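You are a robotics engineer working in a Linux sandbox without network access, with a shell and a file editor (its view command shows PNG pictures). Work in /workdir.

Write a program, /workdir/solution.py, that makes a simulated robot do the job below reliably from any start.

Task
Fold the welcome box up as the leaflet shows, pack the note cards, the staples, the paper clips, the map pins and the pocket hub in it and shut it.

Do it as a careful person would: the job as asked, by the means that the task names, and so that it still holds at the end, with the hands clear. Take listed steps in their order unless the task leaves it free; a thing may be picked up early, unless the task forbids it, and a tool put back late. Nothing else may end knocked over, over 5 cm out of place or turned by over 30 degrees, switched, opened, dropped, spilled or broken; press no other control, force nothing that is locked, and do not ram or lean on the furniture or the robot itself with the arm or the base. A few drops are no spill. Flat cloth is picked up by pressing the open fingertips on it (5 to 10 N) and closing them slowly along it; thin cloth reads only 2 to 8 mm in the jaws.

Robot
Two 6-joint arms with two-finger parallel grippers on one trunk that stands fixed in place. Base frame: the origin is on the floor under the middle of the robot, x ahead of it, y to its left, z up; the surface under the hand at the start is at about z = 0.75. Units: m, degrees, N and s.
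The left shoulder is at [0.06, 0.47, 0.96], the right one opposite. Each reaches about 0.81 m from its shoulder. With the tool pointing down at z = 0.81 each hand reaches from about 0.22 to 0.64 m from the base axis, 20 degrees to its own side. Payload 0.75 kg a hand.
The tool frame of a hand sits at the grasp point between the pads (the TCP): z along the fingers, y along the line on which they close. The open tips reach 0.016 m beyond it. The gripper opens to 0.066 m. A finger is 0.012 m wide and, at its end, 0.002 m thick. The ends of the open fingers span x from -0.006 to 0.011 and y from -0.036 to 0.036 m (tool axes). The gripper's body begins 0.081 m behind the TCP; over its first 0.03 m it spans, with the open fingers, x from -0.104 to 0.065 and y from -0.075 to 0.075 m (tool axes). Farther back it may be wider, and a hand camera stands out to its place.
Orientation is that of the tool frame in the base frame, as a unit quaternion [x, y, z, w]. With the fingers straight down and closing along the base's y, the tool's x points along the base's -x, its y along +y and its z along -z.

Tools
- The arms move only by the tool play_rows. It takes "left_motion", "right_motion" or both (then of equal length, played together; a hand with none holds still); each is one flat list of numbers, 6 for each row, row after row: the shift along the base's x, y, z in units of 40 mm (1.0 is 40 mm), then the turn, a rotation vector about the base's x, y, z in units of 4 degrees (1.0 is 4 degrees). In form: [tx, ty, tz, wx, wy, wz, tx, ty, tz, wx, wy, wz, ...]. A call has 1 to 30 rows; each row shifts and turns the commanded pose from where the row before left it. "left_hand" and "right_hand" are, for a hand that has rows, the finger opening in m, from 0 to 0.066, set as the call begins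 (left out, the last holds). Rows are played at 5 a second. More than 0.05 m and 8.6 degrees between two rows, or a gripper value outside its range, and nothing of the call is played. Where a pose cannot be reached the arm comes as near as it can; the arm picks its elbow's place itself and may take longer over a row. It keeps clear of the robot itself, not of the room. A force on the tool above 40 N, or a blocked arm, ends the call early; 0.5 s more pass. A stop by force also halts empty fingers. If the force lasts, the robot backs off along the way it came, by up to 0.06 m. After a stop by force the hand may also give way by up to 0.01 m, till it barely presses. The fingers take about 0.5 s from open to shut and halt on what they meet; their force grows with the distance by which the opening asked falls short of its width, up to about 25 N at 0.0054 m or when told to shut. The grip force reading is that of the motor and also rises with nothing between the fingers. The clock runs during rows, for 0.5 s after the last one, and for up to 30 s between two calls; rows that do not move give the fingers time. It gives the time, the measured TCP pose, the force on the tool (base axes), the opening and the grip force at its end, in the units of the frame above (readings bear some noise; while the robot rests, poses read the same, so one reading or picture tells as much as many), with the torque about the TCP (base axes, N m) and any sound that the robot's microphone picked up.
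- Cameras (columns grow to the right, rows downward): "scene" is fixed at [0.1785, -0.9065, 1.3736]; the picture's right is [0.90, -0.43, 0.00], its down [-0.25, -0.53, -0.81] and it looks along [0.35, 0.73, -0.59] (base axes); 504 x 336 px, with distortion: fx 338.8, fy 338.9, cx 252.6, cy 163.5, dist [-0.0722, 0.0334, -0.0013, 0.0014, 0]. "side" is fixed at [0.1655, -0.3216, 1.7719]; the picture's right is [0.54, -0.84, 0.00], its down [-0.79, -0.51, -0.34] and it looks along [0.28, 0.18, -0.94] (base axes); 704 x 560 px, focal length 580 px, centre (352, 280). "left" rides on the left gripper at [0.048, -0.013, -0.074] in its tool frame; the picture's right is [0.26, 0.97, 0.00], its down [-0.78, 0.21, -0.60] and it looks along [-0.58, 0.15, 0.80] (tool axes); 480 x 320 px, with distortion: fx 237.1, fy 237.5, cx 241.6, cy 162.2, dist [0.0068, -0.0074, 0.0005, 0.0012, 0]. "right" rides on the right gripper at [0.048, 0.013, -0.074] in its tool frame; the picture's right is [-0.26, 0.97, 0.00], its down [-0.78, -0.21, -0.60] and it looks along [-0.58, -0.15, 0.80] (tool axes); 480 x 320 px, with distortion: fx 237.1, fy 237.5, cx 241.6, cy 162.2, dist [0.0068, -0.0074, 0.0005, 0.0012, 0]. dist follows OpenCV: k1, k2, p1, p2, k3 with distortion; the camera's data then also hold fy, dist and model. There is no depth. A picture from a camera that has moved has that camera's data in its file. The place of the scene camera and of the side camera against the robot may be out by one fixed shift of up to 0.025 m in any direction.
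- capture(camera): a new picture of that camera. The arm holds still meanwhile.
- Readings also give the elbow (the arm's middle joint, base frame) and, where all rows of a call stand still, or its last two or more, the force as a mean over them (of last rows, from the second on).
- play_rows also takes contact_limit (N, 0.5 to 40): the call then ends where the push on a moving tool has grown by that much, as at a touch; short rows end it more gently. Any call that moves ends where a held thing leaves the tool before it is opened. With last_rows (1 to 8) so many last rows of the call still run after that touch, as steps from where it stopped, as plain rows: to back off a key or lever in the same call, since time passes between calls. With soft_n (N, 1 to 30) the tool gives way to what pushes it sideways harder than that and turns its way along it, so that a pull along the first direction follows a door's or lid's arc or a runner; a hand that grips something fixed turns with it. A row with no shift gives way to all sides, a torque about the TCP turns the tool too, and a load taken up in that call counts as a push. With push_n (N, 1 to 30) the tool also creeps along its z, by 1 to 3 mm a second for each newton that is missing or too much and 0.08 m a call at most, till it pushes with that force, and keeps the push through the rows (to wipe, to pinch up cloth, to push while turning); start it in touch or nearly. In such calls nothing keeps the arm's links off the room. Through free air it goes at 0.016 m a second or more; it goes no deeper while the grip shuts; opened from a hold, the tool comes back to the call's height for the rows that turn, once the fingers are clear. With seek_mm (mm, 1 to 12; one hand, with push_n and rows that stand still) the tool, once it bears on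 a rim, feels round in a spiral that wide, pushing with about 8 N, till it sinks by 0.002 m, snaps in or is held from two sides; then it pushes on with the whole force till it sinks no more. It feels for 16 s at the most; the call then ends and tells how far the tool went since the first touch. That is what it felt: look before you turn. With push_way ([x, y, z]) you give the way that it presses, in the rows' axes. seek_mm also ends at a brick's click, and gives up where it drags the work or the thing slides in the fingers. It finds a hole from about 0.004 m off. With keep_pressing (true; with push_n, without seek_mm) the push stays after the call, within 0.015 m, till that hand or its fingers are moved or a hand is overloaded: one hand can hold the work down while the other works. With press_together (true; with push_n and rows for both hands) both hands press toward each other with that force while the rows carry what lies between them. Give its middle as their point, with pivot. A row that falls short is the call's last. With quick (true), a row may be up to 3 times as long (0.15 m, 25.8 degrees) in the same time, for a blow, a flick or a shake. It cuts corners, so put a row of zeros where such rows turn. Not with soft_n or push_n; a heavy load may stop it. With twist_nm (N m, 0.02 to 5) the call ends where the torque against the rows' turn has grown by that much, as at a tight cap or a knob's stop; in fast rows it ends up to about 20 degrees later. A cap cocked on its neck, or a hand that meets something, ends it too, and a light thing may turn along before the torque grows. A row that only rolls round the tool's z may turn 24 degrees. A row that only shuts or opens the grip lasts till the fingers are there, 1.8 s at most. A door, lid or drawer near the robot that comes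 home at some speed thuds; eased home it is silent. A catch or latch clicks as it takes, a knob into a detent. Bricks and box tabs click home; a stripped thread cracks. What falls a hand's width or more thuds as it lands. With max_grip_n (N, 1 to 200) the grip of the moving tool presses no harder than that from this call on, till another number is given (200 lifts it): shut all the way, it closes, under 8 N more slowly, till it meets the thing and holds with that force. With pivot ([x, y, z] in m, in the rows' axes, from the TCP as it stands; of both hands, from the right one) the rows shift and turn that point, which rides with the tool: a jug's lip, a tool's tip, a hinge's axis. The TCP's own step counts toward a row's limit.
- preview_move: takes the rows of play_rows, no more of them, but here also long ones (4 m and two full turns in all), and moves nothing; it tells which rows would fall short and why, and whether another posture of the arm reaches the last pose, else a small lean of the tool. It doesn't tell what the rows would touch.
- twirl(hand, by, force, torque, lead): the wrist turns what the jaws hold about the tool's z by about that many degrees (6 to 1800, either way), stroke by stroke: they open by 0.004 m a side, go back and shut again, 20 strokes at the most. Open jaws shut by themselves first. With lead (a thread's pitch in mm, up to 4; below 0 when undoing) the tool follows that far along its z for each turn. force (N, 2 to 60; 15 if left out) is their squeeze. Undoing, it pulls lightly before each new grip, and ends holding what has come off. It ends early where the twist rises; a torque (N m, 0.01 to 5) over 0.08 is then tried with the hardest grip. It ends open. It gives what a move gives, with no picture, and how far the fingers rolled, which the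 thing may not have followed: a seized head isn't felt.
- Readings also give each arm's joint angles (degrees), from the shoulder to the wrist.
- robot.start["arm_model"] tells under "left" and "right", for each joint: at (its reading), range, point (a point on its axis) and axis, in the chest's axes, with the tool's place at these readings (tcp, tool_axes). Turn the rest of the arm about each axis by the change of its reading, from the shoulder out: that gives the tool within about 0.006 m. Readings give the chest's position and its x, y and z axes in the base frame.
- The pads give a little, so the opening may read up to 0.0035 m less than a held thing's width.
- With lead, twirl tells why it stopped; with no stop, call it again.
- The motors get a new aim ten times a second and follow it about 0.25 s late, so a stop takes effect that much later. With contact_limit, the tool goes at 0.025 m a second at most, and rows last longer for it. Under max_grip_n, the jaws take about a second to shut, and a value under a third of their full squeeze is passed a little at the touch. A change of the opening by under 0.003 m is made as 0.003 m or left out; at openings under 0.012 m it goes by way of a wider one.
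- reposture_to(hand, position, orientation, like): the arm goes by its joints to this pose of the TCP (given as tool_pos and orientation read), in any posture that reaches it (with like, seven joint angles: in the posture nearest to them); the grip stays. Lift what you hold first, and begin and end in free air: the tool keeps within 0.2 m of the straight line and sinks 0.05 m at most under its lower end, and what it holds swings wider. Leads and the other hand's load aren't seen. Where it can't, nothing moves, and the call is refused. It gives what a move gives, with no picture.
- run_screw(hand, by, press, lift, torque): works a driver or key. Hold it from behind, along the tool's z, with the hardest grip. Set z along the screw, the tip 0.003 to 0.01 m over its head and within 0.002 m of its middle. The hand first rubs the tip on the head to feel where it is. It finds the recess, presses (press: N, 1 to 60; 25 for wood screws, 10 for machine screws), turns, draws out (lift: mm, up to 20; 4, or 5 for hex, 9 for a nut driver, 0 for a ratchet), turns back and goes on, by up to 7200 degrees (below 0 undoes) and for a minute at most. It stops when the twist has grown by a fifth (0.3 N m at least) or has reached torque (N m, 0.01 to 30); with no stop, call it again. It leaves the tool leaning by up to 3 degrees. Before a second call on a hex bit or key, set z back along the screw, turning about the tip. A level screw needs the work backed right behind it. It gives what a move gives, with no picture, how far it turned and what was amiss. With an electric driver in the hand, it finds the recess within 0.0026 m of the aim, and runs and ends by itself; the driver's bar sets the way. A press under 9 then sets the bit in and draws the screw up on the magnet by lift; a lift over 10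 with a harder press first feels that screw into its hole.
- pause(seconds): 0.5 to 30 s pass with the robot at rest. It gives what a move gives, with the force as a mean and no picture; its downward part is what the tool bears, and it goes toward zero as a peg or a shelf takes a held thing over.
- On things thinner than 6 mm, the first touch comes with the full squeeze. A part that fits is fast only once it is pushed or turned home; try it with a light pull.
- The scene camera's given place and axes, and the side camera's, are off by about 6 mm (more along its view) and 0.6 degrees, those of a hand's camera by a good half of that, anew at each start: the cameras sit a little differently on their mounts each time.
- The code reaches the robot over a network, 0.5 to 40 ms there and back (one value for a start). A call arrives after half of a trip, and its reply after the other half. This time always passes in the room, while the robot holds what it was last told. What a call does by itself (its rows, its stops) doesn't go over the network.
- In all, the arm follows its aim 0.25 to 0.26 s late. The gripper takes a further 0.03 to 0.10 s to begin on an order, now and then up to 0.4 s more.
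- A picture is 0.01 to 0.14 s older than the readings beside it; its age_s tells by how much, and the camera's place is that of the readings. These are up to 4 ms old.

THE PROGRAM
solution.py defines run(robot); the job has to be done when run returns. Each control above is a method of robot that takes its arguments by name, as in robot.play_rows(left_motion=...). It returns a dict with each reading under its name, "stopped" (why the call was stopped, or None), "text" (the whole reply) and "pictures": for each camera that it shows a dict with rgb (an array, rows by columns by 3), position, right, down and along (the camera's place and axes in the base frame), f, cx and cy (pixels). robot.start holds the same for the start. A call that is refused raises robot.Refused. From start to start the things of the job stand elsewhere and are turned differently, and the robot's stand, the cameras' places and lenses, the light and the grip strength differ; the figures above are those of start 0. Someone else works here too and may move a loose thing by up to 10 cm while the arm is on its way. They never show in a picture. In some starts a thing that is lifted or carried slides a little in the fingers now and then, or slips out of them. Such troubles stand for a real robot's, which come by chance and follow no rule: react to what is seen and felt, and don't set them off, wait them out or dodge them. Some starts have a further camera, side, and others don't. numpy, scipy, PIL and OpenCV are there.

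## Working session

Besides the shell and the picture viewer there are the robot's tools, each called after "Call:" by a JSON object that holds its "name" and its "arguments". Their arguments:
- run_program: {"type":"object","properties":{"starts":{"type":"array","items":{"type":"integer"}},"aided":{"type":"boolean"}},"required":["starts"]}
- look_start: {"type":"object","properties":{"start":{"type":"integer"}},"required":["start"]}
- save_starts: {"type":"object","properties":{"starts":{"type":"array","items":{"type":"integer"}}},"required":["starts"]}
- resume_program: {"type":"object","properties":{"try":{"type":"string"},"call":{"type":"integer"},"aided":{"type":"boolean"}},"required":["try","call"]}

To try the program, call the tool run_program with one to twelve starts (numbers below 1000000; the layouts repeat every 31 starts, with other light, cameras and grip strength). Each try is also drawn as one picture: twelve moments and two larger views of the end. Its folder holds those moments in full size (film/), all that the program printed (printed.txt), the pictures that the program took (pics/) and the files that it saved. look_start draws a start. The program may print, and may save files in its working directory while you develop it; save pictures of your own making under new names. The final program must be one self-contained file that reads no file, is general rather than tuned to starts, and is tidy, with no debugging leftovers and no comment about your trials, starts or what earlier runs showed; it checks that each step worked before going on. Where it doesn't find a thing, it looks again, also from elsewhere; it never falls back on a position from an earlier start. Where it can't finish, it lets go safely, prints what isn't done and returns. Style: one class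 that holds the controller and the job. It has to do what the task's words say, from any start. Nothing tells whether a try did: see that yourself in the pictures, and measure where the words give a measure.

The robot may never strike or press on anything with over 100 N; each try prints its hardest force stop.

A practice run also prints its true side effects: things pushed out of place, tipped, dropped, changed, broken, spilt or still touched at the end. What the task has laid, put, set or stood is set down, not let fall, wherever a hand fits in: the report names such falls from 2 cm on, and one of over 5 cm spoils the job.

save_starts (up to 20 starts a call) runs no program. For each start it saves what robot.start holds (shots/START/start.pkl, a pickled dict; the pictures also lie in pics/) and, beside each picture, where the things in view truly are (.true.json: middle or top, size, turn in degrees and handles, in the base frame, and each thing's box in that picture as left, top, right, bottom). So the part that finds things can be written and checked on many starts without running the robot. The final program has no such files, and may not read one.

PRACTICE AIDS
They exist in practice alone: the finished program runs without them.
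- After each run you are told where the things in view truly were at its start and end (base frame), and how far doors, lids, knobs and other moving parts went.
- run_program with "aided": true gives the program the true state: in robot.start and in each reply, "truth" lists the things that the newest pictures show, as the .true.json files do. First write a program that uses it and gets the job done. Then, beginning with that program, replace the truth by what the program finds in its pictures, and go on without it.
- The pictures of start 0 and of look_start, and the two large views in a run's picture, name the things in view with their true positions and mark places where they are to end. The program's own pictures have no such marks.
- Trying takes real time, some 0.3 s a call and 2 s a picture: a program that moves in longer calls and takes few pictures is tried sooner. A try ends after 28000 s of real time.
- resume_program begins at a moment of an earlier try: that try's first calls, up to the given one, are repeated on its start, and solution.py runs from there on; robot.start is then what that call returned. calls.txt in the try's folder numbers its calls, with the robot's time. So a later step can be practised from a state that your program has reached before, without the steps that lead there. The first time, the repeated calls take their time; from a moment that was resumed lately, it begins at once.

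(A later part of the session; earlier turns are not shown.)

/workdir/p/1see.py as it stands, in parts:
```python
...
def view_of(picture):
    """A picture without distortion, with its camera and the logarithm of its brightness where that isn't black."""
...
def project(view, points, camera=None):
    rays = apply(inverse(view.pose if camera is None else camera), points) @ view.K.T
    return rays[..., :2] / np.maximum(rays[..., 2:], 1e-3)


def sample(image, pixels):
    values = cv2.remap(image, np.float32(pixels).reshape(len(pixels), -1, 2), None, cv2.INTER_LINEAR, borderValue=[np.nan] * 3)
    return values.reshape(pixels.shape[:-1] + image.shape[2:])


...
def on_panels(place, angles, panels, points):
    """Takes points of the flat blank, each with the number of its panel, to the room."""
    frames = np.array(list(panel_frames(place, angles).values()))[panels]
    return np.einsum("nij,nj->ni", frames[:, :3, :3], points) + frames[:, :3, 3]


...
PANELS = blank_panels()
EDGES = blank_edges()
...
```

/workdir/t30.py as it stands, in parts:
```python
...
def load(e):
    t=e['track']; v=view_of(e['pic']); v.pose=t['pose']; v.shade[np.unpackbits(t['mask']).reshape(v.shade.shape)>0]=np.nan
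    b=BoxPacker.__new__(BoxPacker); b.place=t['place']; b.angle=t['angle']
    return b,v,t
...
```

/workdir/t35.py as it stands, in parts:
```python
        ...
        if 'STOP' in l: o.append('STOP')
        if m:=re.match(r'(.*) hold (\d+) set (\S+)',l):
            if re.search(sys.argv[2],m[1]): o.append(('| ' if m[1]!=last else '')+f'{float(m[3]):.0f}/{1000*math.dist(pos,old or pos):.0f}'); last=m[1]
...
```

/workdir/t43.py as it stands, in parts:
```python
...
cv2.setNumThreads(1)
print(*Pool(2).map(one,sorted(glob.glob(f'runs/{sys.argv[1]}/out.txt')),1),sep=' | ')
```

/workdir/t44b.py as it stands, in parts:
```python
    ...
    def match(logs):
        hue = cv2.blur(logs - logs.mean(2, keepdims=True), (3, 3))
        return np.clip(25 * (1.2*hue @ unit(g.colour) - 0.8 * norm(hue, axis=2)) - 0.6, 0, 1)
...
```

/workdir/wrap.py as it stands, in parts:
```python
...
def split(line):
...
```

```bash
cd /workdir && cat t29.py t30.py; sed -n 53,101p p/1see.py; sed -n 124,149p p/1see.py; sed -n 4,39p p/3see.py; python3 - <<'E'
import pickle,cv2,numpy as np
ims=[]
for r,tags in (('122_start174',('368','378','397','522')),):
    L=pickle.load(open(f'runs/{r}/log.pkl','rb'))
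    for e in L:
        if e['tag'] in tags:
            ims.append(np.uint8(e['pic']['rgb'])[...,::-1]); print(r,e['tag'],{''.join(w[0] for w in k.split()):round(t['now']) for k,t in e['truth'].items() if 'now' in t})
cv2.imwrite('v/a.png',np.vstack([np.hstack(ims[i:i+2]) for i in range(0,len(ims),2)]))
E
```

```text
"""build offline set of track entries"""
import pickle,glob
S=[]
for r in sorted(glob.glob('runs/089*')+glob.glob('runs/1[01]*')):
    try: L=pickle.load(open(r+'/log.pkl','rb'))
    except Exception as e: print(r,e); continue
    for e in L:
        t=e.get('track')
        if t and 'welcome box' in e['fresh']:
            S.append(dict(run=r[5:],tag=e['tag'],pic=e['pic'],track=t,truth={k:e['truth'][k] for k in e['fresh']}))
pickle.dump(S,open('v/trackset.pkl','wb')); print(len(S))
from collections import Counter
print(Counter(e['track']['names'] for e in S))
"""evaluate track on the offline set"""
from lib import *
from multiprocessing import Pool
S=pickle.load(open('v/trackset.pkl','rb'))
def load(e):
    t=e['track']; v=view_of(e['pic']); v.pose=t['pose']; v.shade[np.unpackbits(t['mask']).reshape(v.shade.shape)>0]=np.nan
    b=BoxPacker.__new__(BoxPacker); b.place=t['place']; b.angle=t['angle']
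    return b,v,t
def one(i):
    e=S[i]; b,v,t=load(e); f=b.track(v,t['angle'],t['names'],t['reach'])
    n=t['names'][0]
    c=panel_frames(f.place,f.angles)[PANELS[n].parent]@PANELS[n].crease; eye=apply(inverse(c),v.pose[:3,3])
    return i,e['run'],e['tag'],n,round(t['angle'][n]),round(e['truth'][n]['now']),round(f.angles[n]),f.sure,round(deg(np.arctan2(eye[2],eye[0]))),round(eye[1]*100),round(norm(eye)*100)
if __name__=='__main__':
    I=[i for i,e in enumerate(S) if e['track']['names'] and 'ear' not in e['track']['names'][0] and e['track']['names'][0] in e['truth']]
    with Pool(2) as p: R=p.map(one,I)
    pickle.dump(R,open('v/trackres.pkl','wb'))
    print(len(R))
    for r in R:
        if abs(r[5]-r[6])>5 or r[5]<12: print(*r)
def edges_in_sight(eye, place, angles):
    """The pieces of edge that show from a point: as a dark line, as the end of the white, or as a change of shade."""
    frames = panel_frames(place, angles)
    eyes = np.array([apply(inverse(frame), eye) for frame in frames.values()])
    ray = eyes[EDGES.panel] - EDGES.middle
    outward, folds = (ray * EDGES.out).sum(1), np.array([*angles.values(), 90])[EDGES.fold]
    cut = (EDGES.fold < 0) & ~EDGES.slot & (outward > 0.35 * abs(ray[:, 2]))
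    point = EDGES.middle + np.outer(~cut * np.sign(ray[:, 2]), (0, 0, BOARD / 2))
    room = on_panels(place, angles, EDGES.panel, point)
    groove = (abs(folds) <= 35) & (EDGES.fold == EDGES.panel) & (ray[:, 2] > 0) & (point[:, 1] > -0.08)
    shows = (groove | (abs(folds) > 35)) & np.isfinite(room[:, 0])
    for panel, frame, there in zip(PANELS.values(), frames.values(), eyes):
        local = apply(inverse(frame), room)
        share = (BOARD / 2 - local[:, 2]) / (there[2] - local[:, 2] + 1e-9)
        through = local + share[:, None] * (there - local)
        shows &= ~((abs(share - 0.5) < 0.5) & (outside(through, *panel.extent) < 0) & (abs(local[:, 2] - BOARD / 2) > 1e-5))
    kind = np.select((cut | EDGES.slot, groove, (EDGES.fold < 0) & (apply(inverse(place), room)[:, 2] < 0.008)), (LINE, GROOVE, RIM), STEP)
    return Rec(panel=EDGES.panel[shows], point=point[shows], run=EDGES.run[shows], out=EDGES.out[shows], kind=kind[shows],
               free=EDGES.fold[shows] < 0)


def bearing(view, angles, name, eye=None):
    """The way from a panel's edge to the camera or another eye, in the panel's axes; along its crease counts less."""
    frame = panel_frames(view.place, angles)[name] @ PANELS[name].crease
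    return unit((apply(inverse(frame), view.pose[:3, 3] if eye is None else eye) - (0.045, 0, 0)) * (1, 0.7, 1))


def face_on(view, angles, name):
    """Tells whether a panel is seen so squarely that its angle hardly shows."""
    return abs(bearing(view, angles, name)[2]) > 0.87


def edge_maps(shade):
    """How strongly each kind of edge shows in a picture, for sixteen directions across it."""
    known = np.float32(np.isfinite(shade))
    smooth = cv2.GaussianBlur(np.nan_to_num(shade), (0, 0), 1.1) / (cv2.GaussianBlur(known, (0, 0), 1.1) + 1e-6)
    known, maps = cv2.erode(known, np.ones((3, 3))), []
    for a in np.arange(16) * np.pi / 8:
        def across(image):
            return np.tensordot(np.float32([np.cos(a), np.sin(a)]), np.gradient(image), 1)

        u, v = np.tensordot(rot_z(-a)[:2, :2], np.mgrid[-4:5, -4:5], 1)
        kernel = np.exp(-2 * u ** 2) * (abs(v) < 4.1)
        slope = cv2.filter2D(across(smooth), -1, kernel / kernel.sum())
        maps.append([cv2.dilate(np.clip(strength * known, 0, 1), np.ones((2, 2))) for strength in (30 * across(slope), -35 * slope, 20 * abs(slope))])
    maps = np.float32(maps)
    return np.float32([[m - cv2.blur(m, (21, 21)) * known for m in kinds] for kinds in maps])


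def find_edges(view, camera, place, angles, reach):
    """Looks up to reach pixels across each piece of edge; gives where it is found and how clearly."""
    seen = edges_in_sight(camera[:3, 3], place, angles)
    middle, end, out = (project(view, on_panels(place, angles, seen.panel, seen.point + d), camera) for d in (0, 0.1 * seen.run, 0.001 * seen.out))
    normal = (end - middle) @ [[0, 1], [-1, 0]]
    normal *= (np.where((normal * (out - middle)).sum(1) < 0, -1, 1) / (norm(normal, axis=1) + 1e-9))[:, None]
    steps = np.arange(-reach - 5, reach + 5.1, 0.5)
    profile = sample(view.shade, middle[:, None, None] + steps[:, None, None] * normal[:, None, None]
                     + np.linspace(-4.5, 4.5, 9)[:, None] * (end - middle)[:, None, None]).mean(2)
    slope = np.gradient(gaussian_filter1d(profile, 1.5, truncate=2.5), axis=1)
    narrow, wide = (np.gradient(gaussian_filter1d(slope, width, truncate=2), axis=1) for width in (1.5, 3.5))
    strength = np.choose(seen.kind[:, None], (110 * narrow, -70 * slope, 70 * abs(slope), 550 * wide))
    a, b, c = strength[:, 9:-11], strength[:, 10:-10], strength[:, 11:-9]
    rating = np.where((b > a) & (b >= c), np.minimum(b, 2) * np.exp(-(steps[10:-10] / reach) ** 2), 0)
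    k, n = rating.argmax(1), np.arange(len(rating))
    shift = steps[10 + k] + np.nan_to_num(0.25 * (a - c) / np.minimum(a - 2 * b + c, -1e-6))[n, k].clip(-0.5, 0.5)
    seen.normal, seen.pixel, seen.open = normal, middle + shift[:, None] * normal, np.isfinite(b[:, b.shape[1] // 2])
    apart = middle[:, None] - middle
    alone = seen.open / np.exp(-(apart ** 2).sum(2) / 30 - (apart * normal).sum(2) ** 2 / 9).sum(1)
    seen.worth = alone * WEIGHT[seen.kind]
    seen.weight = seen.worth * np.where(rating[n, k] > 0, np.clip(1.3 * b[n, k] - 0.3, 0, 1), 0)
    found = np.nan_to_num(b[n, k] * np.exp(-(shift / reach) ** 2)) * (rating[n, k] > 0)
    seen.clarity = (alone * seen.free) @ (np.minimum(found, 1) - 0.4 + (seen.kind == LINE) * np.clip(found / 2 - 1, 0, 1))
    return seen


    def snap(self, camera):
        """A new picture; one from a hand gets its true place, and the fingers are blanked out."""
        view = view_of(self.call("capture", camera=camera)["pictures"][camera])
        if camera in self.arm:
            view.hand, view.q, view.read = camera, self.read_joints(camera), view.pose
            view.seat = inverse(self.read_pose(camera)) @ view.read
            points = hand_points(round(self.opening(camera), 3))[0]
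            for side in (1, -1):
                finger = apply(self.read_pose(camera), points[(side * points[:, 1] >= 0) & (points[:, 2] > -0.06)])
                cv2.fillConvexPoly(view.hidden, cv2.convexHull(np.int32(project(view, finger))), np.nan)
            view.shade, view.pose = view.shade + view.hidden, self.true_camera(view)
        return view

    def true_camera(self, view):
        arm = self.arm[view.hand]
        return arm.mount @ forward(view.hand, view.q + arm.offset) @ inverse(forward(view.hand, view.q)) @ view.read @ arm.eye

    def viewpoints(self, hand, target, distances, swings=(0,)):
        """Joint angles at which the hand's camera sees a point of the room past the fingers."""
        found = []
        for distance, tilt, swing, roll in product(distances, (-15, 5, 25, 40, 52), swings, range(-150, 151, 30)):
            q = joints_for(hand, leaning(hand, target, tilt, roll, swing) @ pose((0, 0, TIP - distance)) @ inverse(SIGHT))
            easy = joint_room(q) > 15 and q[4] > rad(20) and (abs(q[:4]) < rad([75, 90, 135, 110])).all()
            if easy and self.room(hand, [q], WIDE) > 0.025:
                found.append(q)
        return found

    def peer(self, hand, target, distance, above, tried=()):
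        """A picture of a point from as nearly above another as the arm easily gets, and unlike the tried views."""
        options = [q for q in self.viewpoints(hand, target, (distance, distance + 0.06)) if all(norm(q - view.q) > 0.8 for view in tried)]
        if not options:
            raise Trouble(f"the {hand} hand gets no new view")
        q = min(options, key=lambda q: norm(q - self.arm[hand].q) + 8 * norm((forward(hand, q) @ SIGHT)[:2, 3] - above[:2]))
        self.travel(hand, forward(hand, q), opening=WIDE, max_grip_n=200)
        return self.snap(hand)

122_start174 368 {'fw': -1, 'wt': 0, 'rfe': -42, 'iw': 0, 'rs': 92, 'lfe': 87, 'ls': 92, 'bw': 0, 'rbe': 91, 'rlw': 0, 'l': 0, 'lf': 0, 'llw': 0, 'lbe': 92}
122_start174 378 {'fw': 0, 'wt': 0, 'rfe': -42, 'iw': 0, 'rs': 92, 'lfe': 87, 'ls': 92, 'bw': 0, 'rbe': 91, 'rlw': 0, 'l': 0, 'lf': 0, 'llw': 0, 'lbe': 92}
122_start174 397 {'fw': 0, 'wt': 0, 'rfe': -43, 'iw': 0, 'rs': 83, 'lfe': 87, 'ls': 92, 'bw': 0, 'rbe': 91, 'rlw': 0, 'l': 0, 'lf': 0, 'llw': 0, 'lbe': 92}
122_start174 522 {'fw': 0, 'wt': 0, 'rfe': -43, 'iw': 0, 'rs': 83, 'lfe': 87, 'ls': 92, 'bw': 0, 'rbe': 91, 'rlw': 0, 'l': 0, 'lf': 0, 'llw': 0, 'lbe': 92}
```

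View /workdir/v/a.png

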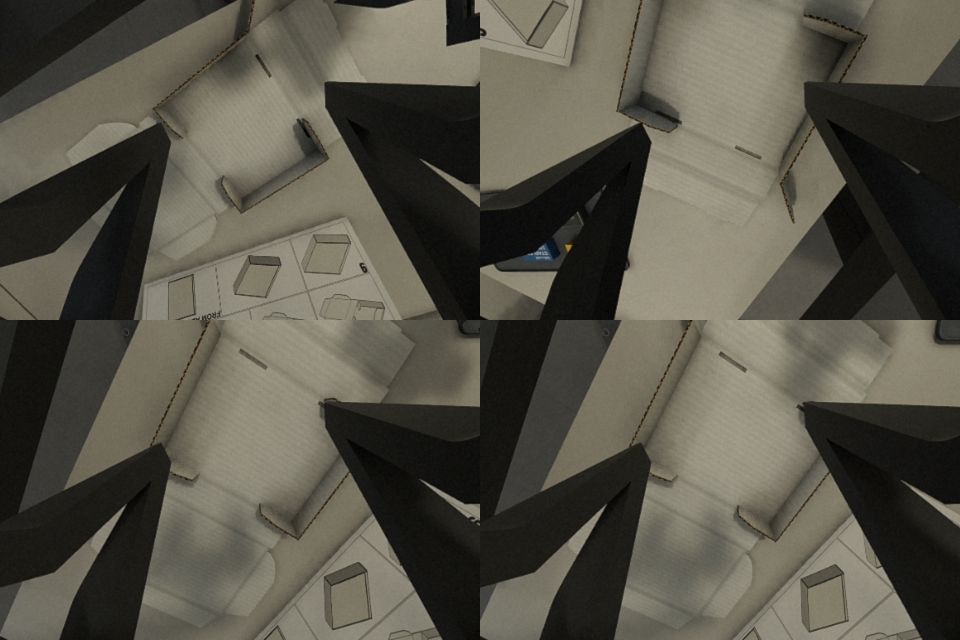

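```bash
cd /workdir && rm -f v/spots.pkl; sed -n 21,46p p/1see.py; cat lib.py | head -20; cat > t46.py <<'E'
"""visible share of the named panel against the error"""
from lib import *
import glob,re
R=[]
for r in sorted(glob.glob('runs/11[89]_*')+glob.glob('runs/12[12]_*')):
    L=pickle.load(open(r+'/log.pkl','rb')); out=open(r+'/out.txt').read().split('\n')
    for e in L:
        t=e.get('track')
        if not t or not t['names'] or t['names'][0] not in e['fresh']: continue
        n=t['names'][0]; v=view_of(e['pic']); v.pose=t['pose']; hid=np.where(np.unpackbits(t['mask']).reshape(v.shade.shape)>0,np.nan,0).astype('f')
        k=list(PANELS).index(n); m=(EDGES.panel==k)&(EDGES.fold<0)
        pts=on_panels(t['place'],t['angle']|{n:e['truth'][n]['now']},EDGES.panel[m],EDGES.middle[m])
        vis=np.isfinite(sample(hid,project(v,pts))).mean()
        l=[x for x in out if x.startswith(e['tag']+' ') and ' err ' in x]
        if not l: continue
        s=''.join(w[0] for w in n.split()); g=re.search(rf' {s}([+-]\d+)',l[-1].split('@')[0])
        R.append((n.replace('left ','').replace('right ',''),vis,abs(int(g[1])) if g else 0,'UNSURE' in l[-1]))
for n in sorted({r[0] for r in R}):
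    print(n.ljust(11),end='')
    for lo,hi in((0,.3),(.3,.5),(.5,.7),(.7,.9),(.9,1.01)):
        S=[r for r in R if r[0]==n and lo<=r[1]<hi]
        print(f'| {lo}: n{len(S):3d} uns{sum(r[3] for r in S):3d} bad{sum(r[2]>5 and not r[3] for r in S):3d} ',end='')
    print()
E
python3 t46.py
```

```text
def view_of(picture):
    """A picture without distortion, with its camera and the logarithm of its brightness where that isn't black."""
    K = np.array([[picture["f"], 0, picture["cx"]], [0, picture.get("fy", picture["f"]), picture["cy"]], [0, 0, 1]])
    rgb = cv2.undistort(picture["rgb"], K, np.array(picture.get("dist", np.zeros(5)), float)).astype(np.float32)
    grey = rgb @ np.float32([0.2, 0.35, 0.45])
    black = cv2.morphologyEx(np.uint8(cv2.blur(grey, (3, 3)) < 0.27 * np.percentile(grey, 85)), cv2.MORPH_OPEN, np.ones((7, 7)))
    shade = np.where(cv2.dilate(black, np.ones((5, 5))), np.nan, np.log(grey + 8))
    R = Rotation.from_matrix(np.c_[picture["right"], picture["down"], picture["along"]]).as_matrix()
    return Rec(rgb=rgb, shade=shade, hidden=np.zeros_like(grey), K=K, pose=pose(picture["position"], R))


def project(view, points, camera=None):
    rays = apply(inverse(view.pose if camera is None else camera), points) @ view.K.T
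    return rays[..., :2] / np.maximum(rays[..., 2:], 1e-3)


def sample(image, pixels):
    values = cv2.remap(image, np.float32(pixels).reshape(len(pixels), -1, 2), None, cv2.INTER_LINEAR, borderValue=[np.nan] * 3)
    return values.reshape(pixels.shape[:-1] + image.shape[2:])


def grid(low, high, cell, z=TABLE):
    """Points of a level plane, with x by rows and y by columns."""
    return np.stack(np.meshgrid(*(np.arange(a, b, cell) for a, b in zip(low, high)), [z], indexing="ij"), -1)[:, :, 0]


import glob,pickle,json,time,sys
for f in sorted(glob.glob('/workdir/p/1*.py')): exec(open(f).read())
exec(''.join(open(f).read() for f in sorted(glob.glob('/workdir/p/[2-9]*.py'))))
np.set_printoptions(precision=4,suppress=True,linewidth=200)
FLAT={n:0.0 for n in PANELS}
def things(n):
    return {t['name'].replace('welcome box ',''):t for c in ('left','right','side','scene') for f in glob.glob(f'/workdir/shots/{n}/pics/000_{c}.true.json') for t in json.load(open(f))['things']}
def truebox(tr,fresh=None):
    a=[(0,0)];b=[tr['welcome box']['centre'][:2]]
    for k,p in PANELS.items():
        if p.parent=='floor' and k in tr and (fresh is None or k in fresh): a.append(p.crease[:2,3]);b.append(tr[k]['pivot'][:2])
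    a=np.array(a)@[1,1j];b=np.array(b)@[1,1j]
    yaw=np.angle(((b-b.mean())*np.conj(a-a.mean())).sum()+0.004*np.exp(1j*rad(tr['welcome box']['yaw']))); c=b.mean()-a.mean()*np.exp(1j*yaw)
    return pose([c.real,c.imag,0.75],rot_z(yaw))
def perr(A,B): return np.r_[(A[:2,3]-B[:2,3])*1000,deg(wrap(heading(A)-heading(B)))].round(1)
def draw(view,fit,z=1):
    im=cv2.resize(np.clip(view.rgb*230/np.percentile(view.rgb,98),0,255).astype(np.uint8),None,fx=z,fy=z,interpolation=cv2.INTER_CUBIC); s=fit.seen
    for p,k,w,m,o in zip(project(view,on_panels(fit.place,fit.angles,s.panel,s.point),fit.camera),s.kind,s.weight,fit.miss,s.open):
        if o: cv2.circle(im,tuple(int(v) for v in ((p+.5)*z-.5)*16),18,[(0,255,0),(0,200,255),(255,255,0),(0,140,0)][k] if w>0.1 and abs(m)<1 else (255,0,0),-1,cv2.LINE_AA,4)
    return imTraceback (most recent call last):
  File "/workdir/t46.py", line 13, in <module>
    vis=np.isfinite(sample(hid,project(v,pts))).mean()
                    ~~~~~~^^^^^^^^^^^^^^^^^^^^
  File "<string>", line 38, in sample
ValueError: cannot reshape array of size 0 into shape (0,newaxis,2)
```

```bash
cd /workdir && sed -i "s/        pts=on_panels/        if not m.any(): continue\n        pts=on_panels/" t46.py && python3 t46.py; sed -n 3,20p p/1see.py; grep -n "^def blank_panels" -A34 p/1geom.py
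```

```text
back ear   | 0: n  0 uns  0 bad  0 | 0.3: n  0 uns  0 bad  0 | 0.5: n  0 uns  0 bad  0 | 0.7: n  5 uns  0 bad  0 | 0.9: n185 uns  0 bad  0 
back wall  | 0: n  5 uns  5 bad  0 | 0.3: n  4 uns  2 bad  0 | 0.5: n 89 uns 24 bad  0 | 0.7: n 25 uns  5 bad  0 | 0.9: n 40 uns 13 bad  1 
front ear  | 0: n  8 uns  0 bad  8 | 0.3: n  2 uns  0 bad  1 | 0.5: n 21 uns  0 bad  5 | 0.7: n 15 uns  0 bad  2 | 0.9: n154 uns  0 bad  0 
front wall | 0: n  0 uns  0 bad  0 | 0.3: n  1 uns  0 bad  0 | 0.5: n 19 uns  3 bad  0 | 0.7: n  0 uns  0 bad  0 | 0.9: n 13 uns  0 bad  0 
lid flap   | 0: n  3 uns  0 bad  0 | 0.3: n  7 uns  1 bad  1 | 0.5: n 66 uns  1 bad 18 | 0.7: n 29 uns  0 bad 10 | 0.9: n  0 uns  0 bad  0 
lid wing   | 0: n 59 uns  6 bad 32 | 0.3: n241 uns  0 bad 28 | 0.5: n 26 uns  1 bad  4 | 0.7: n 11 uns  0 bad  2 | 0.9: n 28 uns  0 bad  1 
side       | 0: n  0 uns  0 bad  0 | 0.3: n  6 uns  0 bad  0 | 0.5: n103 uns  0 bad 21 | 0.7: n 40 uns  0 bad  7 | 0.9: n419 uns  0 bad 50 
def blank_edges():
    """Short pieces of the blank's outline, creases and slots; fold names the panel that a crease turns."""
    pieces, names = [], list(PANELS)
    lines = [("floor", (x, -0.0765), (x + 0.034, -0.0765), True) for x in (-0.073, 0.039)]
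    lines += [(name, a, b, False) for name, panel in PANELS.items() for a, b in zip(panel.outline, np.roll(panel.outline, -1, 0))]
    for name, a, b, slot in lines:
        run = np.subtract(b, a)
        n, out = round(norm(run) / 0.014), unit((run[1], -run[0]))
        for middle in (a + run * (i + 0.5) / n for i in range(n)):
            beside = [other for other, panel in PANELS.items() if name in (panel.parent, other) or other == PANELS[name].parent
                      if cv2.pointPolygonTest(np.float32(panel.outline), tuple(middle + 0.001 * out), False) > 0]
            fold = -1 if slot or not beside else max(names.index(name), names.index(beside[0]))
            pieces.append((names.index(name), fold, slot, (*middle, BOARD / 2), (*run / n, 0), (*out, 0)))
    return Rec(**{key: np.array(column) for key, column in zip(("panel", "fold", "slot", "middle", "run", "out"), zip(*pieces))})


# ---------------------------------------------------------------------- pictures

277:def blank_panels():
278-    """Each panel's parent, a point of its crease, its way out from there, and its outline."""
279-    panels = {
280-        "floor": (None, (0, 0), (1, 0), both_sides([(0.1015, -0.0816), (0.1015, 0.0816)])),
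281-        "front wall": ("floor", (0, -0.0816), (0, -1), both_sides([(0.1023, -0.1295), (0.1023, -0.0816)])),
282-        "wall top": ("front wall", (0, -0.1295), (0, -1), both_sides([(0.099, -0.1364), (0.099, -0.1295)])),
283-        "inner wall": ("wall top", (0, -0.1364), (0, -1), both_sides(
284-            [(0.039, -0.1835), (0.041, -0.1868), (0.072, -0.1868), (0.074, -0.1835), (0.0954, -0.1835),
285-             (0.099, -0.1364)])),
286-        "back wall": ("floor", (0, 0.0816), (0, 1), both_sides([(0.101, 0.0816), (0.101, 0.1291)])),
287-        "lid": ("back wall", (0, 0.1291), (0, 1), both_sides([(0.0968, 0.1291), (0.0968, 0.2823)])),
288-        "lid flap": ("lid", (0, 0.2823), (0, 1), both_sides([(0.0922, 0.2823), (0.08, 0.321)])),
289-    }
290-    paired = {
291-        "side": ("floor", (0.1015, 0), (1, 0),
292-                 [(0.1015, -0.0782), (0.149, -0.0782), (0.149, 0.0782), (0.1015, 0.0782)]),
293-        "front ear": ("side", (0.126, -0.0782), (0, -1),
294-                      [(0.1045, -0.1395), (0.1374, -0.1395), (0.1475, -0.1187), (0.1475, -0.0782),
295-                       (0.1045, -0.0782)]),
296-        "back ear": ("side", (0.126, 0.0782), (0, 1),
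297-                     [(0.1045, 0.0782), (0.1475, 0.0782), (0.1475, 0.113), (0.137, 0.132), (0.1045, 0.132)]),
298-        "lid wing": ("lid", (0.0968, 0.219), (1, 0),
299-                     [(0.0968, 0.135), (0.1087, 0.139), (0.121, 0.1494), (0.131, 0.1643), (0.137, 0.1785),
300-                      (0.137, 0.259), (0.0968, 0.2745)]),
301-    }
302-    for side, s in (("right ", 1), ("left ", -1)):
303-        for name, (parent, at, out, outline) in paired.items():
304-            panels[side + name] = (side + parent if parent == "side" else parent, (s * at[0], at[1]),
305-                                   (s * out[0], out[1]), [(s * x, y) for x, y in outline[::s]])
306-    return {name: Rec(parent=parent, outline=np.array(outline),
307-                      extent=((*np.min(outline, 0), 0), (*np.max(outline, 0), BOARD)),
308-                      crease=pose([*at, BOARD / 2], rot_z(np.arctan2(out[1], out[0]))))
309-            for name, (parent, at, out, outline) in panels.items()}
310-
311-
```

```bash
cd /workdir && grep -n "^def jaw_gap" -A8 p/1geom.py; sed -n 1,70p mock.py | cut -c1-200 | grep -n "peer\|snap\|look"; cat > t47.py <<'E'
"""true angles stroke by stroke"""
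from lib import *
import re
R={}
for r in sorted(glob.glob('runs/11[89]_*')+glob.glob('runs/12[1-9]_*')):
    L=pickle.load(open(r+'/log.pkl','rb')); T={e['tag']:e for e in L}; tag=None; prev={}
    for l in open(r+'/out.txt'):
        if m:=re.match(r'(\d+) (look|face)',l): tag=m[1]
        if m:=re.match(r'(.*) hold (\d+) set (\S+)',l):
            n=m[1]; t=T[tag]['truth'][n]['now']
            R.setdefault(n.replace('left ','').replace('right ',''),[]).append((prev.get(n,0),float(m[2]),float(m[3]),t,r[5:8]+r[14:])); prev[n]=float(m[3])
for n in('lid wing','side'):
    print(n)
    for lo in range(52,92,4):
        S=[x for x in R[n] if lo<=x[0]<lo+4]
        if S: print(lo,len(S),np.percentile([x[3] for x in S],(0,25,50,75,100)).round(),'est-true',np.percentile([x[2]-x[3] for x in S],(0,50,100)).round(1),'hold',{x[1] for x in S})
E
python3 t47.py
```

```text
321:def jaw_gap(length, pin, angle, tilt):
322-    """The opening that holds a panel at an angle, one fingertip resting this far inside its crease."""
323-    a, t = rad(angle), rad(tilt)
324-    if angle - tilt > 84:  # the other one's tip is on the panel's face
325-        return (BOARD / 2 * (1 + np.cos(a)) + pin * np.sin(a)) / np.sin(a - t)
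326-    return (pin * np.cos(t) + length * np.cos(a - t) + BOARD / 2 * (np.sin(a - t) - np.sin(t))
327-            - 0.1 * (length * np.sin(a - t) - pin * np.sin(t)))
328-
329-
33:    def snap(s,h): return Rec(q=s.arm[h].q,pose=s.aim(h)@SIGHT)
lid wing
52 8 [93. 95. 95. 96. 97.] est-true [-1.4 -0.5  0.9] hold {159.0}
56 10 [94. 95. 96. 96. 97.] est-true [-1.1  0.   0.3] hold {159.0}
60 11 [94. 95. 96. 96. 97.] est-true [-1.6 -0.4  0.5] hold {159.0}
64 26 [90. 94. 95. 96. 97.] est-true [-2.  -0.8  1.5] hold {159.0}
68 27 [89. 91. 93. 94. 96.] est-true [-1.6 -0.1  1.3] hold {159.0}
72 12 [91. 94. 95. 96. 97.] est-true [-1.4 -0.3  0.3] hold {159.0}
88 1 [92. 92. 92. 92. 92.] est-true [-0.5 -0.5 -0.5] hold {159.0}
side
52 23 [75. 77. 78. 79. 82.] est-true [-1.2 -0.5  0.2] hold {156.0}
56 19 [73. 78. 79. 80. 82.] est-true [-5.5 -0.5  0.7] hold {156.0}
60 12 [75. 79. 80. 81. 91.] est-true [-1.2 -0.8  0.1] hold {156.0}
64 16 [81. 89. 91. 92. 93.] est-true [-1.5 -0.5 -0.2] hold {156.0}
68 27 [81. 82. 90. 92. 94.] est-true [-1.6 -0.6  6.5] hold {156.0}
72 9 [88. 90. 91. 92. 93.] est-true [-6.3 -0.4  0.1] hold {156.0}
76 33 [86. 89. 91. 92. 94.] est-true [-1.7 -0.5  6. ] hold {156.0}
80 20 [87. 89. 89. 90. 91.] est-true [-1.4 -0.4  0.2] hold {156.0}
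84 2 [91. 92. 93. 94. 95.] est-true [-1.7 -1.1 -0.4] hold {156.0, 167.0}
```

```bash
cd /workdir && wc -l p/*.py && cat p/8run.py && cat p/6lid.py
```

```text
   331 p/1geom.py
   247 p/1see.py
   294 p/2arm.py
   204 p/3see.py
   279 p/4job.py
   101 p/5front.py
   161 p/6lid.py
   138 p/7pack.py
    58 p/8run.py
    97 p/dev.py
     2 p/x.py
  1912 total

    # ------------------------------------------------------------------ the job

    def back_off(self):
        """Takes the load off both hands, opens them a little and draws them out of the work."""
        for hand in sorted(SHOULDER, key=lambda hand: -self.arm[hand].force[2]):
            if self.arm[hand].command is not None and self.aim(hand)[2, 3] < TABLE + 0.16:
                with suppress(Trouble):
                    self.stay(hand, 3, opening=self.opening(hand) + 0.012, max_grip_n=200, force=(0, 0, 0))
                back = self.aim(hand) @ pose((0, 0, -0.05))
                gap = self.furniture_room(apply(back, hand_points(WIDE)[1]))
                with suppress(Trouble):
                    self.move(hand, pose((np.clip(0.01 - gap, 0, 0.06) * (back[0, 3] < 0.42), 0, 0)) @ back, speed=0.05)
                with suppress(Trouble):
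                    self.let_go(hand, 0.04)

    def persist(self, step, *names, states=({},)):
        """Does a step; after trouble it backs off, looks at the box and the named panels, and tries again."""
        for attempt in range(4):
            try:
                if attempt:
                    self.look(nearer_hand(self.place), *names, states=states)
                return step()
            except Trouble as trouble:
                self.p("TROUBLE", trouble)
                self.back_off()
                if attempt == 3:
                    raise

    def build_front(self):
        self.persist(self.raise_front, "front wall", "wall top")
        self.persist(self.seat_front, states=(RAISED, SPRUNG, LOCKED))

    def build_back(self):
        self.fold_pair("lid wing", 88, 94)
        self.persist(lambda: self.fold("lid flap", 50, 58), "lid flap")
        self.persist(self.lift_lid, "back wall", "lid")
        self.persist(self.raise_back, "back wall", "lid")

    def work(self):
        """Does the steps in their order; where one fails for good, it lets go and tells what is left."""
        steps = {"finding the blank": self.survey, "raising the sides": lambda: self.fold_pair("side", 86.5, 92),
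                 "turning the ears in": self.turn_ears, "locking the front wall": self.build_front,
                 "raising the back wall": self.build_back}
        steps |= {f"packing the {name}": partial(self.persist, partial(self.pack, name)) for name in GOODS}
        steps["shutting the lid"] = partial(self.persist, self.shut, "back wall", "lid", "lid flap")
        try:
            for what in list(steps):
                steps[what]()
                self.mark(what)
                del steps[what]
        except (Trouble, ValueError) as trouble:
            print(f"Not done: {', '.join(steps)}; {trouble}.")
            self.p("NOT DONE", trouble)
            self.back_off()
        for hand in SHOULDER:
            with suppress(Trouble):
                self.park(hand)

    # ------------------------------------------------------------------ the lid

    def lid_point(self, wall, lid, along, off=0.0):
        """A point off the outside of the lid, against the back wall's crease."""
        return rot_y(-rad(wall)) @ ((0.0475, 0, 0) + rot_y(-rad(lid)) @ (along, 0, -BOARD / 2 - off))

    def lift_way(self):
        """To lift the lid by a wing while the other hand holds the floor down."""
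        hinge, ways = self.crease("back wall"), []
        for wing in ("left lid wing", "right lid wing"):
            frame = pose((0.015, 0, 0)) @ inverse(hinge) @ self.crease(wing, 0, True)
            ways += [Rec(hand=hand, cost=0, grip=frame @ pose((0.022, 0, 0), axes((-1, 0, 0), (0, 0, side)))) for hand, side in product(SHOULDER, (1, -1))]
        return self.best(ways, lambda way, a: tip_at(hinge, rot_y(-a) @ way.grip[:3, 3], rot_y(-a / 2) @ way.grip[:3, :3]),
                         np.linspace([0], rad(42), 8), 0.02, self.holds_at(FLOOR_HOLDS))

    def lift_lid(self):
        """Lifts the lid by a wing, so that it stays clear of the table."""
        way = self.arrange(self.lift_way)
        hand = way.hand
        self.hold_down(way.hold, 16)
        self.travel(hand, way.poses[0] @ pose((0, 0, -0.035)), opening=0.026, max_grip_n=200)
        self.move(hand, way.poses[0], speed=0.06)
        self.stay(hand, opening=0)
        self.move(hand, *way.poses[1:], speed=0.07)
        self.wait(5)
        self.move(hand, *way.poses[:3:-1])
        self.stay(hand, opening=0.025)
        self.move(hand, way.poses[4] @ pose((0, 0, -0.05)))
        self.let_go(way.hold.hand)
        self.angle["back wall"] = 13.0
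        self.look(hand, "back wall", "lid")
        if self.angle["back wall"] + self.angle["lid"] < 6:
            raise Trouble("the lid sank back onto the table")

    def raise_back(self):
        """One finger goes under the lid and raises it, with the back wall, till that stands against the ears."""
        def step(wall, lid, along=0.133, off=0.0):
            x, _, z = self.lid_point(wall, lid, along, off)
            return x, z, 52, WIDE

        wall, lid = self.angle["back wall"], self.angle["lid"]
        steps = [step(wall, lid, 0.2, 0.005), step(wall, lid, 0.17, 0.015), step(wall, lid, off=0.015)]
        steps += [step(a, lid + b) for a, b in zip(np.linspace(wall, 82, 7), np.linspace(6, 14, 7))]
        way = self.arrange(lambda: self.straddle_way("back wall", steps, (0, 35, -35), {"back wall": 87, "lid": lid + 16}))
        self.hold_down(way.hold, 16)
        self.travel(way.hand, self.straddle(way, *steps[0]), 0.9, opening=WIDE, max_grip_n=200)
        self.move(way.hand, *[self.straddle(way, *s) for s in steps[1:]], speed=0.06)
        self.wait(6)
        self.note(way.hand, "raised")
        back = [step(a, lid + 4, off=0.005) for a in (80, 68, 55)] + [step(50, lid, 0.2, 0.03)]
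        self.move(way.hand, *[self.straddle(way, *s) for s in back])
        self.angle["back wall"] = 42.0
        self.let_go(way.hold.hand)
        self.look(way.hand, "back wall", "lid")
        if self.angle["back wall"] < 25:
            raise Trouble("the back wall didn't stay up")

    def on_lid(self, way, wall, lid, along, tilt, off=0.0):
        """The fingertips on the outside of the lid, this far from its crease."""
        point = self.lid_point(wall, lid, along, off + 0.0055 * abs(np.sin(rad(wall + lid + tilt))))
        return tip_at(way.frame, point, rot_y(rad(tilt)) @ rot_x(rad(way.lean)) @ axes((0, 0, -1), (0, way.side, 0)), (0.0025, 0, TIP))

    def sweep_steps(self):
        wall, lid = self.angle["back wall"], self.angle["lid"]
        tilt = np.interp(wall + lid, (60, 150), (70, 33))
        return ([(wall, lid, 0.185 if wall < 55 else 0.13, tilt, 0.03), (wall, lid, 0.13, tilt, 0.012)]
                + [step for step in SWEEP if step[0] + step[1] > wall + lid + 5])

    def backstops(self, name):
        """The ways in which a hand could set its fingertips against the outside of a wall."""
        return [Rec(hand=hand, side=side, cost=0.1 * abs(lean), push=-self.crease(name)[:3, 0],
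                    down=tip_at(self.crease(name), (0.0053, 0, 0.035), rot_y(rad(45)) @ rot_x(rad(lean)) @ axes((0, 0, -1), (0, side, 0)), (0.0025, 0, TIP)))
                for hand, lean, side in product(SHOULDER, (0, 15, -15, 28, -28), (1, -1))]

    def on_flap(self, way, lid, flap, tilt, off=0.0):
        """The outer fingertip on the outside of the flap, the other one over the lid."""
        x, _, z = self.lid_point(90, lid, 0.1532, -BOARD / 2) + rot_y(-rad(90 + lid + flap)) @ (0.024, 0, -BOARD / 2 - off)
        return self.straddle(way, -0.1632 - x, z, tilt, 0.04)

    def tuck_steps(self):
        flap = self.angle["lid flap"]
        return ([(46, flap, 14, 0.004), (56, flap, 12, 0.001)] + [(68, a, 9 + 0.07 * (a - 60)) for a in np.linspace(flap, 108, 4)]
                + [(69, 108, 13), (70, 108, 14), (74, 108, 17), (79, 106, 22)])

    def shut_way(self):
        """The hand that sweeps the lid over goes on, without rolling, to back the box for the other one's tuck."""
        tucks = [Rec(hand=hand, side=side, lean=lean, stays=1, frame=self.crease("front wall"), cost=0.2 * abs(lean))
                 for hand, side, lean in product(SHOULDER, (1, -1), (0, 15, -15))]
        tuck = self.best(tucks, self.on_flap, self.tuck_steps(), 0.04, self.backstops("back wall"), {"back wall": np.nan})
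        if not tuck:
            return None
        sweeps = [Rec(hand=tuck.hold.hand, side=tuck.hold.side, lean=lean, frame=self.crease("back wall"), cost=0.1 * abs(lean))
                  for lean in (0, 15, -15)]
        way = self.best(sweeps, self.on_lid, self.sweep_steps(), 0.02, self.backstops("front wall"), {"back wall": 90, "lid": 55})
        if way:
            way.tuck, way.score = tuck, min(way.score, tuck.score)
        return way

    def sweep_lid(self, way):
        """One hand pushes the lid over while the other keeps the box from sliding away."""
        stop, steps = way.hold, self.sweep_steps()
        self.travel(stop.hand, pose(-0.02 * stop.push) @ stop.down, opening=0.02, max_grip_n=200)
        self.move(stop.hand, stop.down, speed=0.03, force=0.5 * stop.push)
        self.travel(way.hand, way.poses[0], 0.95, opening=0.02, max_grip_n=200)
        for T, (wall, lid, along, *_) in zip(way.poses[1:], steps[1:]):
            self.move(way.hand, T, speed=0.05, force=way.frame[:3, :3] @ rot_y(-rad(wall + lid)) @ (0, 0, min(0.25, 0.02 * (lid - steps[0][1])) / along))
        self.stay(way.hand, 2, force=(0, 0, -4.1))
        self.note(way.hand, "swept")

    def tuck_flap(self, way):
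        """One hand takes the lid over, bends its flap in against the other hand behind the box, and lowers it."""
        hand, stop = way.hand, way.hold
        self.move(hand, pose(0.07 * stop.push + (0, 0, 0.02)) @ self.aim(hand), pose(0.11 * stop.push) @ way.poses[0], way.poses[0],
                  opening=0.04, force=(0, 0, 0))
        self.true_up(hand)
        self.move(hand, *way.poses[1:3], speed=0.04)
        self.move(stop.hand, *[pose((0, 0, z) - 0.012 * stop.push) @ stop.down for z in (0.045, 0)], speed=0.06, force=(0, 0, 0))
        self.true_up(stop.hand)
        self.move(stop.hand, stop.down, speed=0.03)
        squeeze = 0
        for T, bend in zip(way.poses[3:], np.diff([step[1] for step in self.tuck_steps()[2:]])):
            short = (self.tool(hand) - self.aim(hand) - self.tool(stop.hand) + self.aim(stop.hand))[:3, 3] @ stop.push
            squeeze = np.clip(squeeze + 0.07 * bend + 120 * short, 0.1, 10)
            self.stay(stop.hand, 2, force=squeeze * stop.push)
            self.move(hand, T, speed=0.02, force=(0, 0, -1) - squeeze * stop.push)
            self.note(stop.hand, f"short {short * 1000:.1f} f {squeeze:.1f}")
        self.stay(stop.hand, force=(0, 0, 0))
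        self.move(hand, self.on_flap(way, 79, 92, 18, 0.002), self.on_flap(way, 82, 90, 10, 0.004), speed=0.02, force=(0, 0, -2))
        self.note(stop.hand, "in")
        self.move(hand, self.straddle(way, -0.003, 0.05, 1, 0.04), speed=0.02, spin=10, force=(0, 0, -7))
        self.wait(6)
        self.note(stop.hand, "down")
        self.let_go(hand)
        self.move(stop.hand, pose((0, 0, 0.01) - 0.03 * stop.push) @ stop.down)
        self.note(stop.hand, "off")

    def measure_lid(self):
        """The angle of the lid at which its print, seen by both hands, lies in one place."""
        def likeness(angle):
            points = apply(panel_frames(self.place, self.angle | {"lid": angle})["lid"], grid((-0.085, 0.145), (0.085, 0.27), 0.002, 0))
            prints = np.array([sample(cv2.blur(view.rgb[..., 0], (5, 5)) + view.hidden, project(view, points)).ravel() for view in views])
            both = np.isfinite(prints).all(0)
            return np.corrcoef(prints[:, both])[0, 1] if both.mean() > 0.25 else 0

        views = [self.peer(hand, apply(self.place, (0, 0, 0.05)), 0.3, SHOULDER[hand]) for hand in SHOULDER]
        angle = max(range(40, 104), key=likeness)
        self.p("lid", angle, round(likeness(angle), 2), norm(views[0].pose[:3, 3] - views[1].pose[:3, 3]).round(2))
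        return angle if likeness(angle) > 0.8 else 40

    def shut(self):
        """Brings the lid over, tucks its flap in and sees that it stays down."""
        way = self.arrange(self.shut_way)
        self.p("shut", way.hand, round(way.score))
        self.sweep_lid(way)
        self.angle.update({"back wall": 50.0, "lid": 40.0})
        self.tuck_flap(way.tuck)
        self.angle.update({"back wall": 88.0, "lid": 91.0})
        if not 84 <= self.measure_lid() <= 99:
            self.angle.update({"back wall": 55.0, "lid": 50.0})
            raise Trouble("the lid sprang open again")
```

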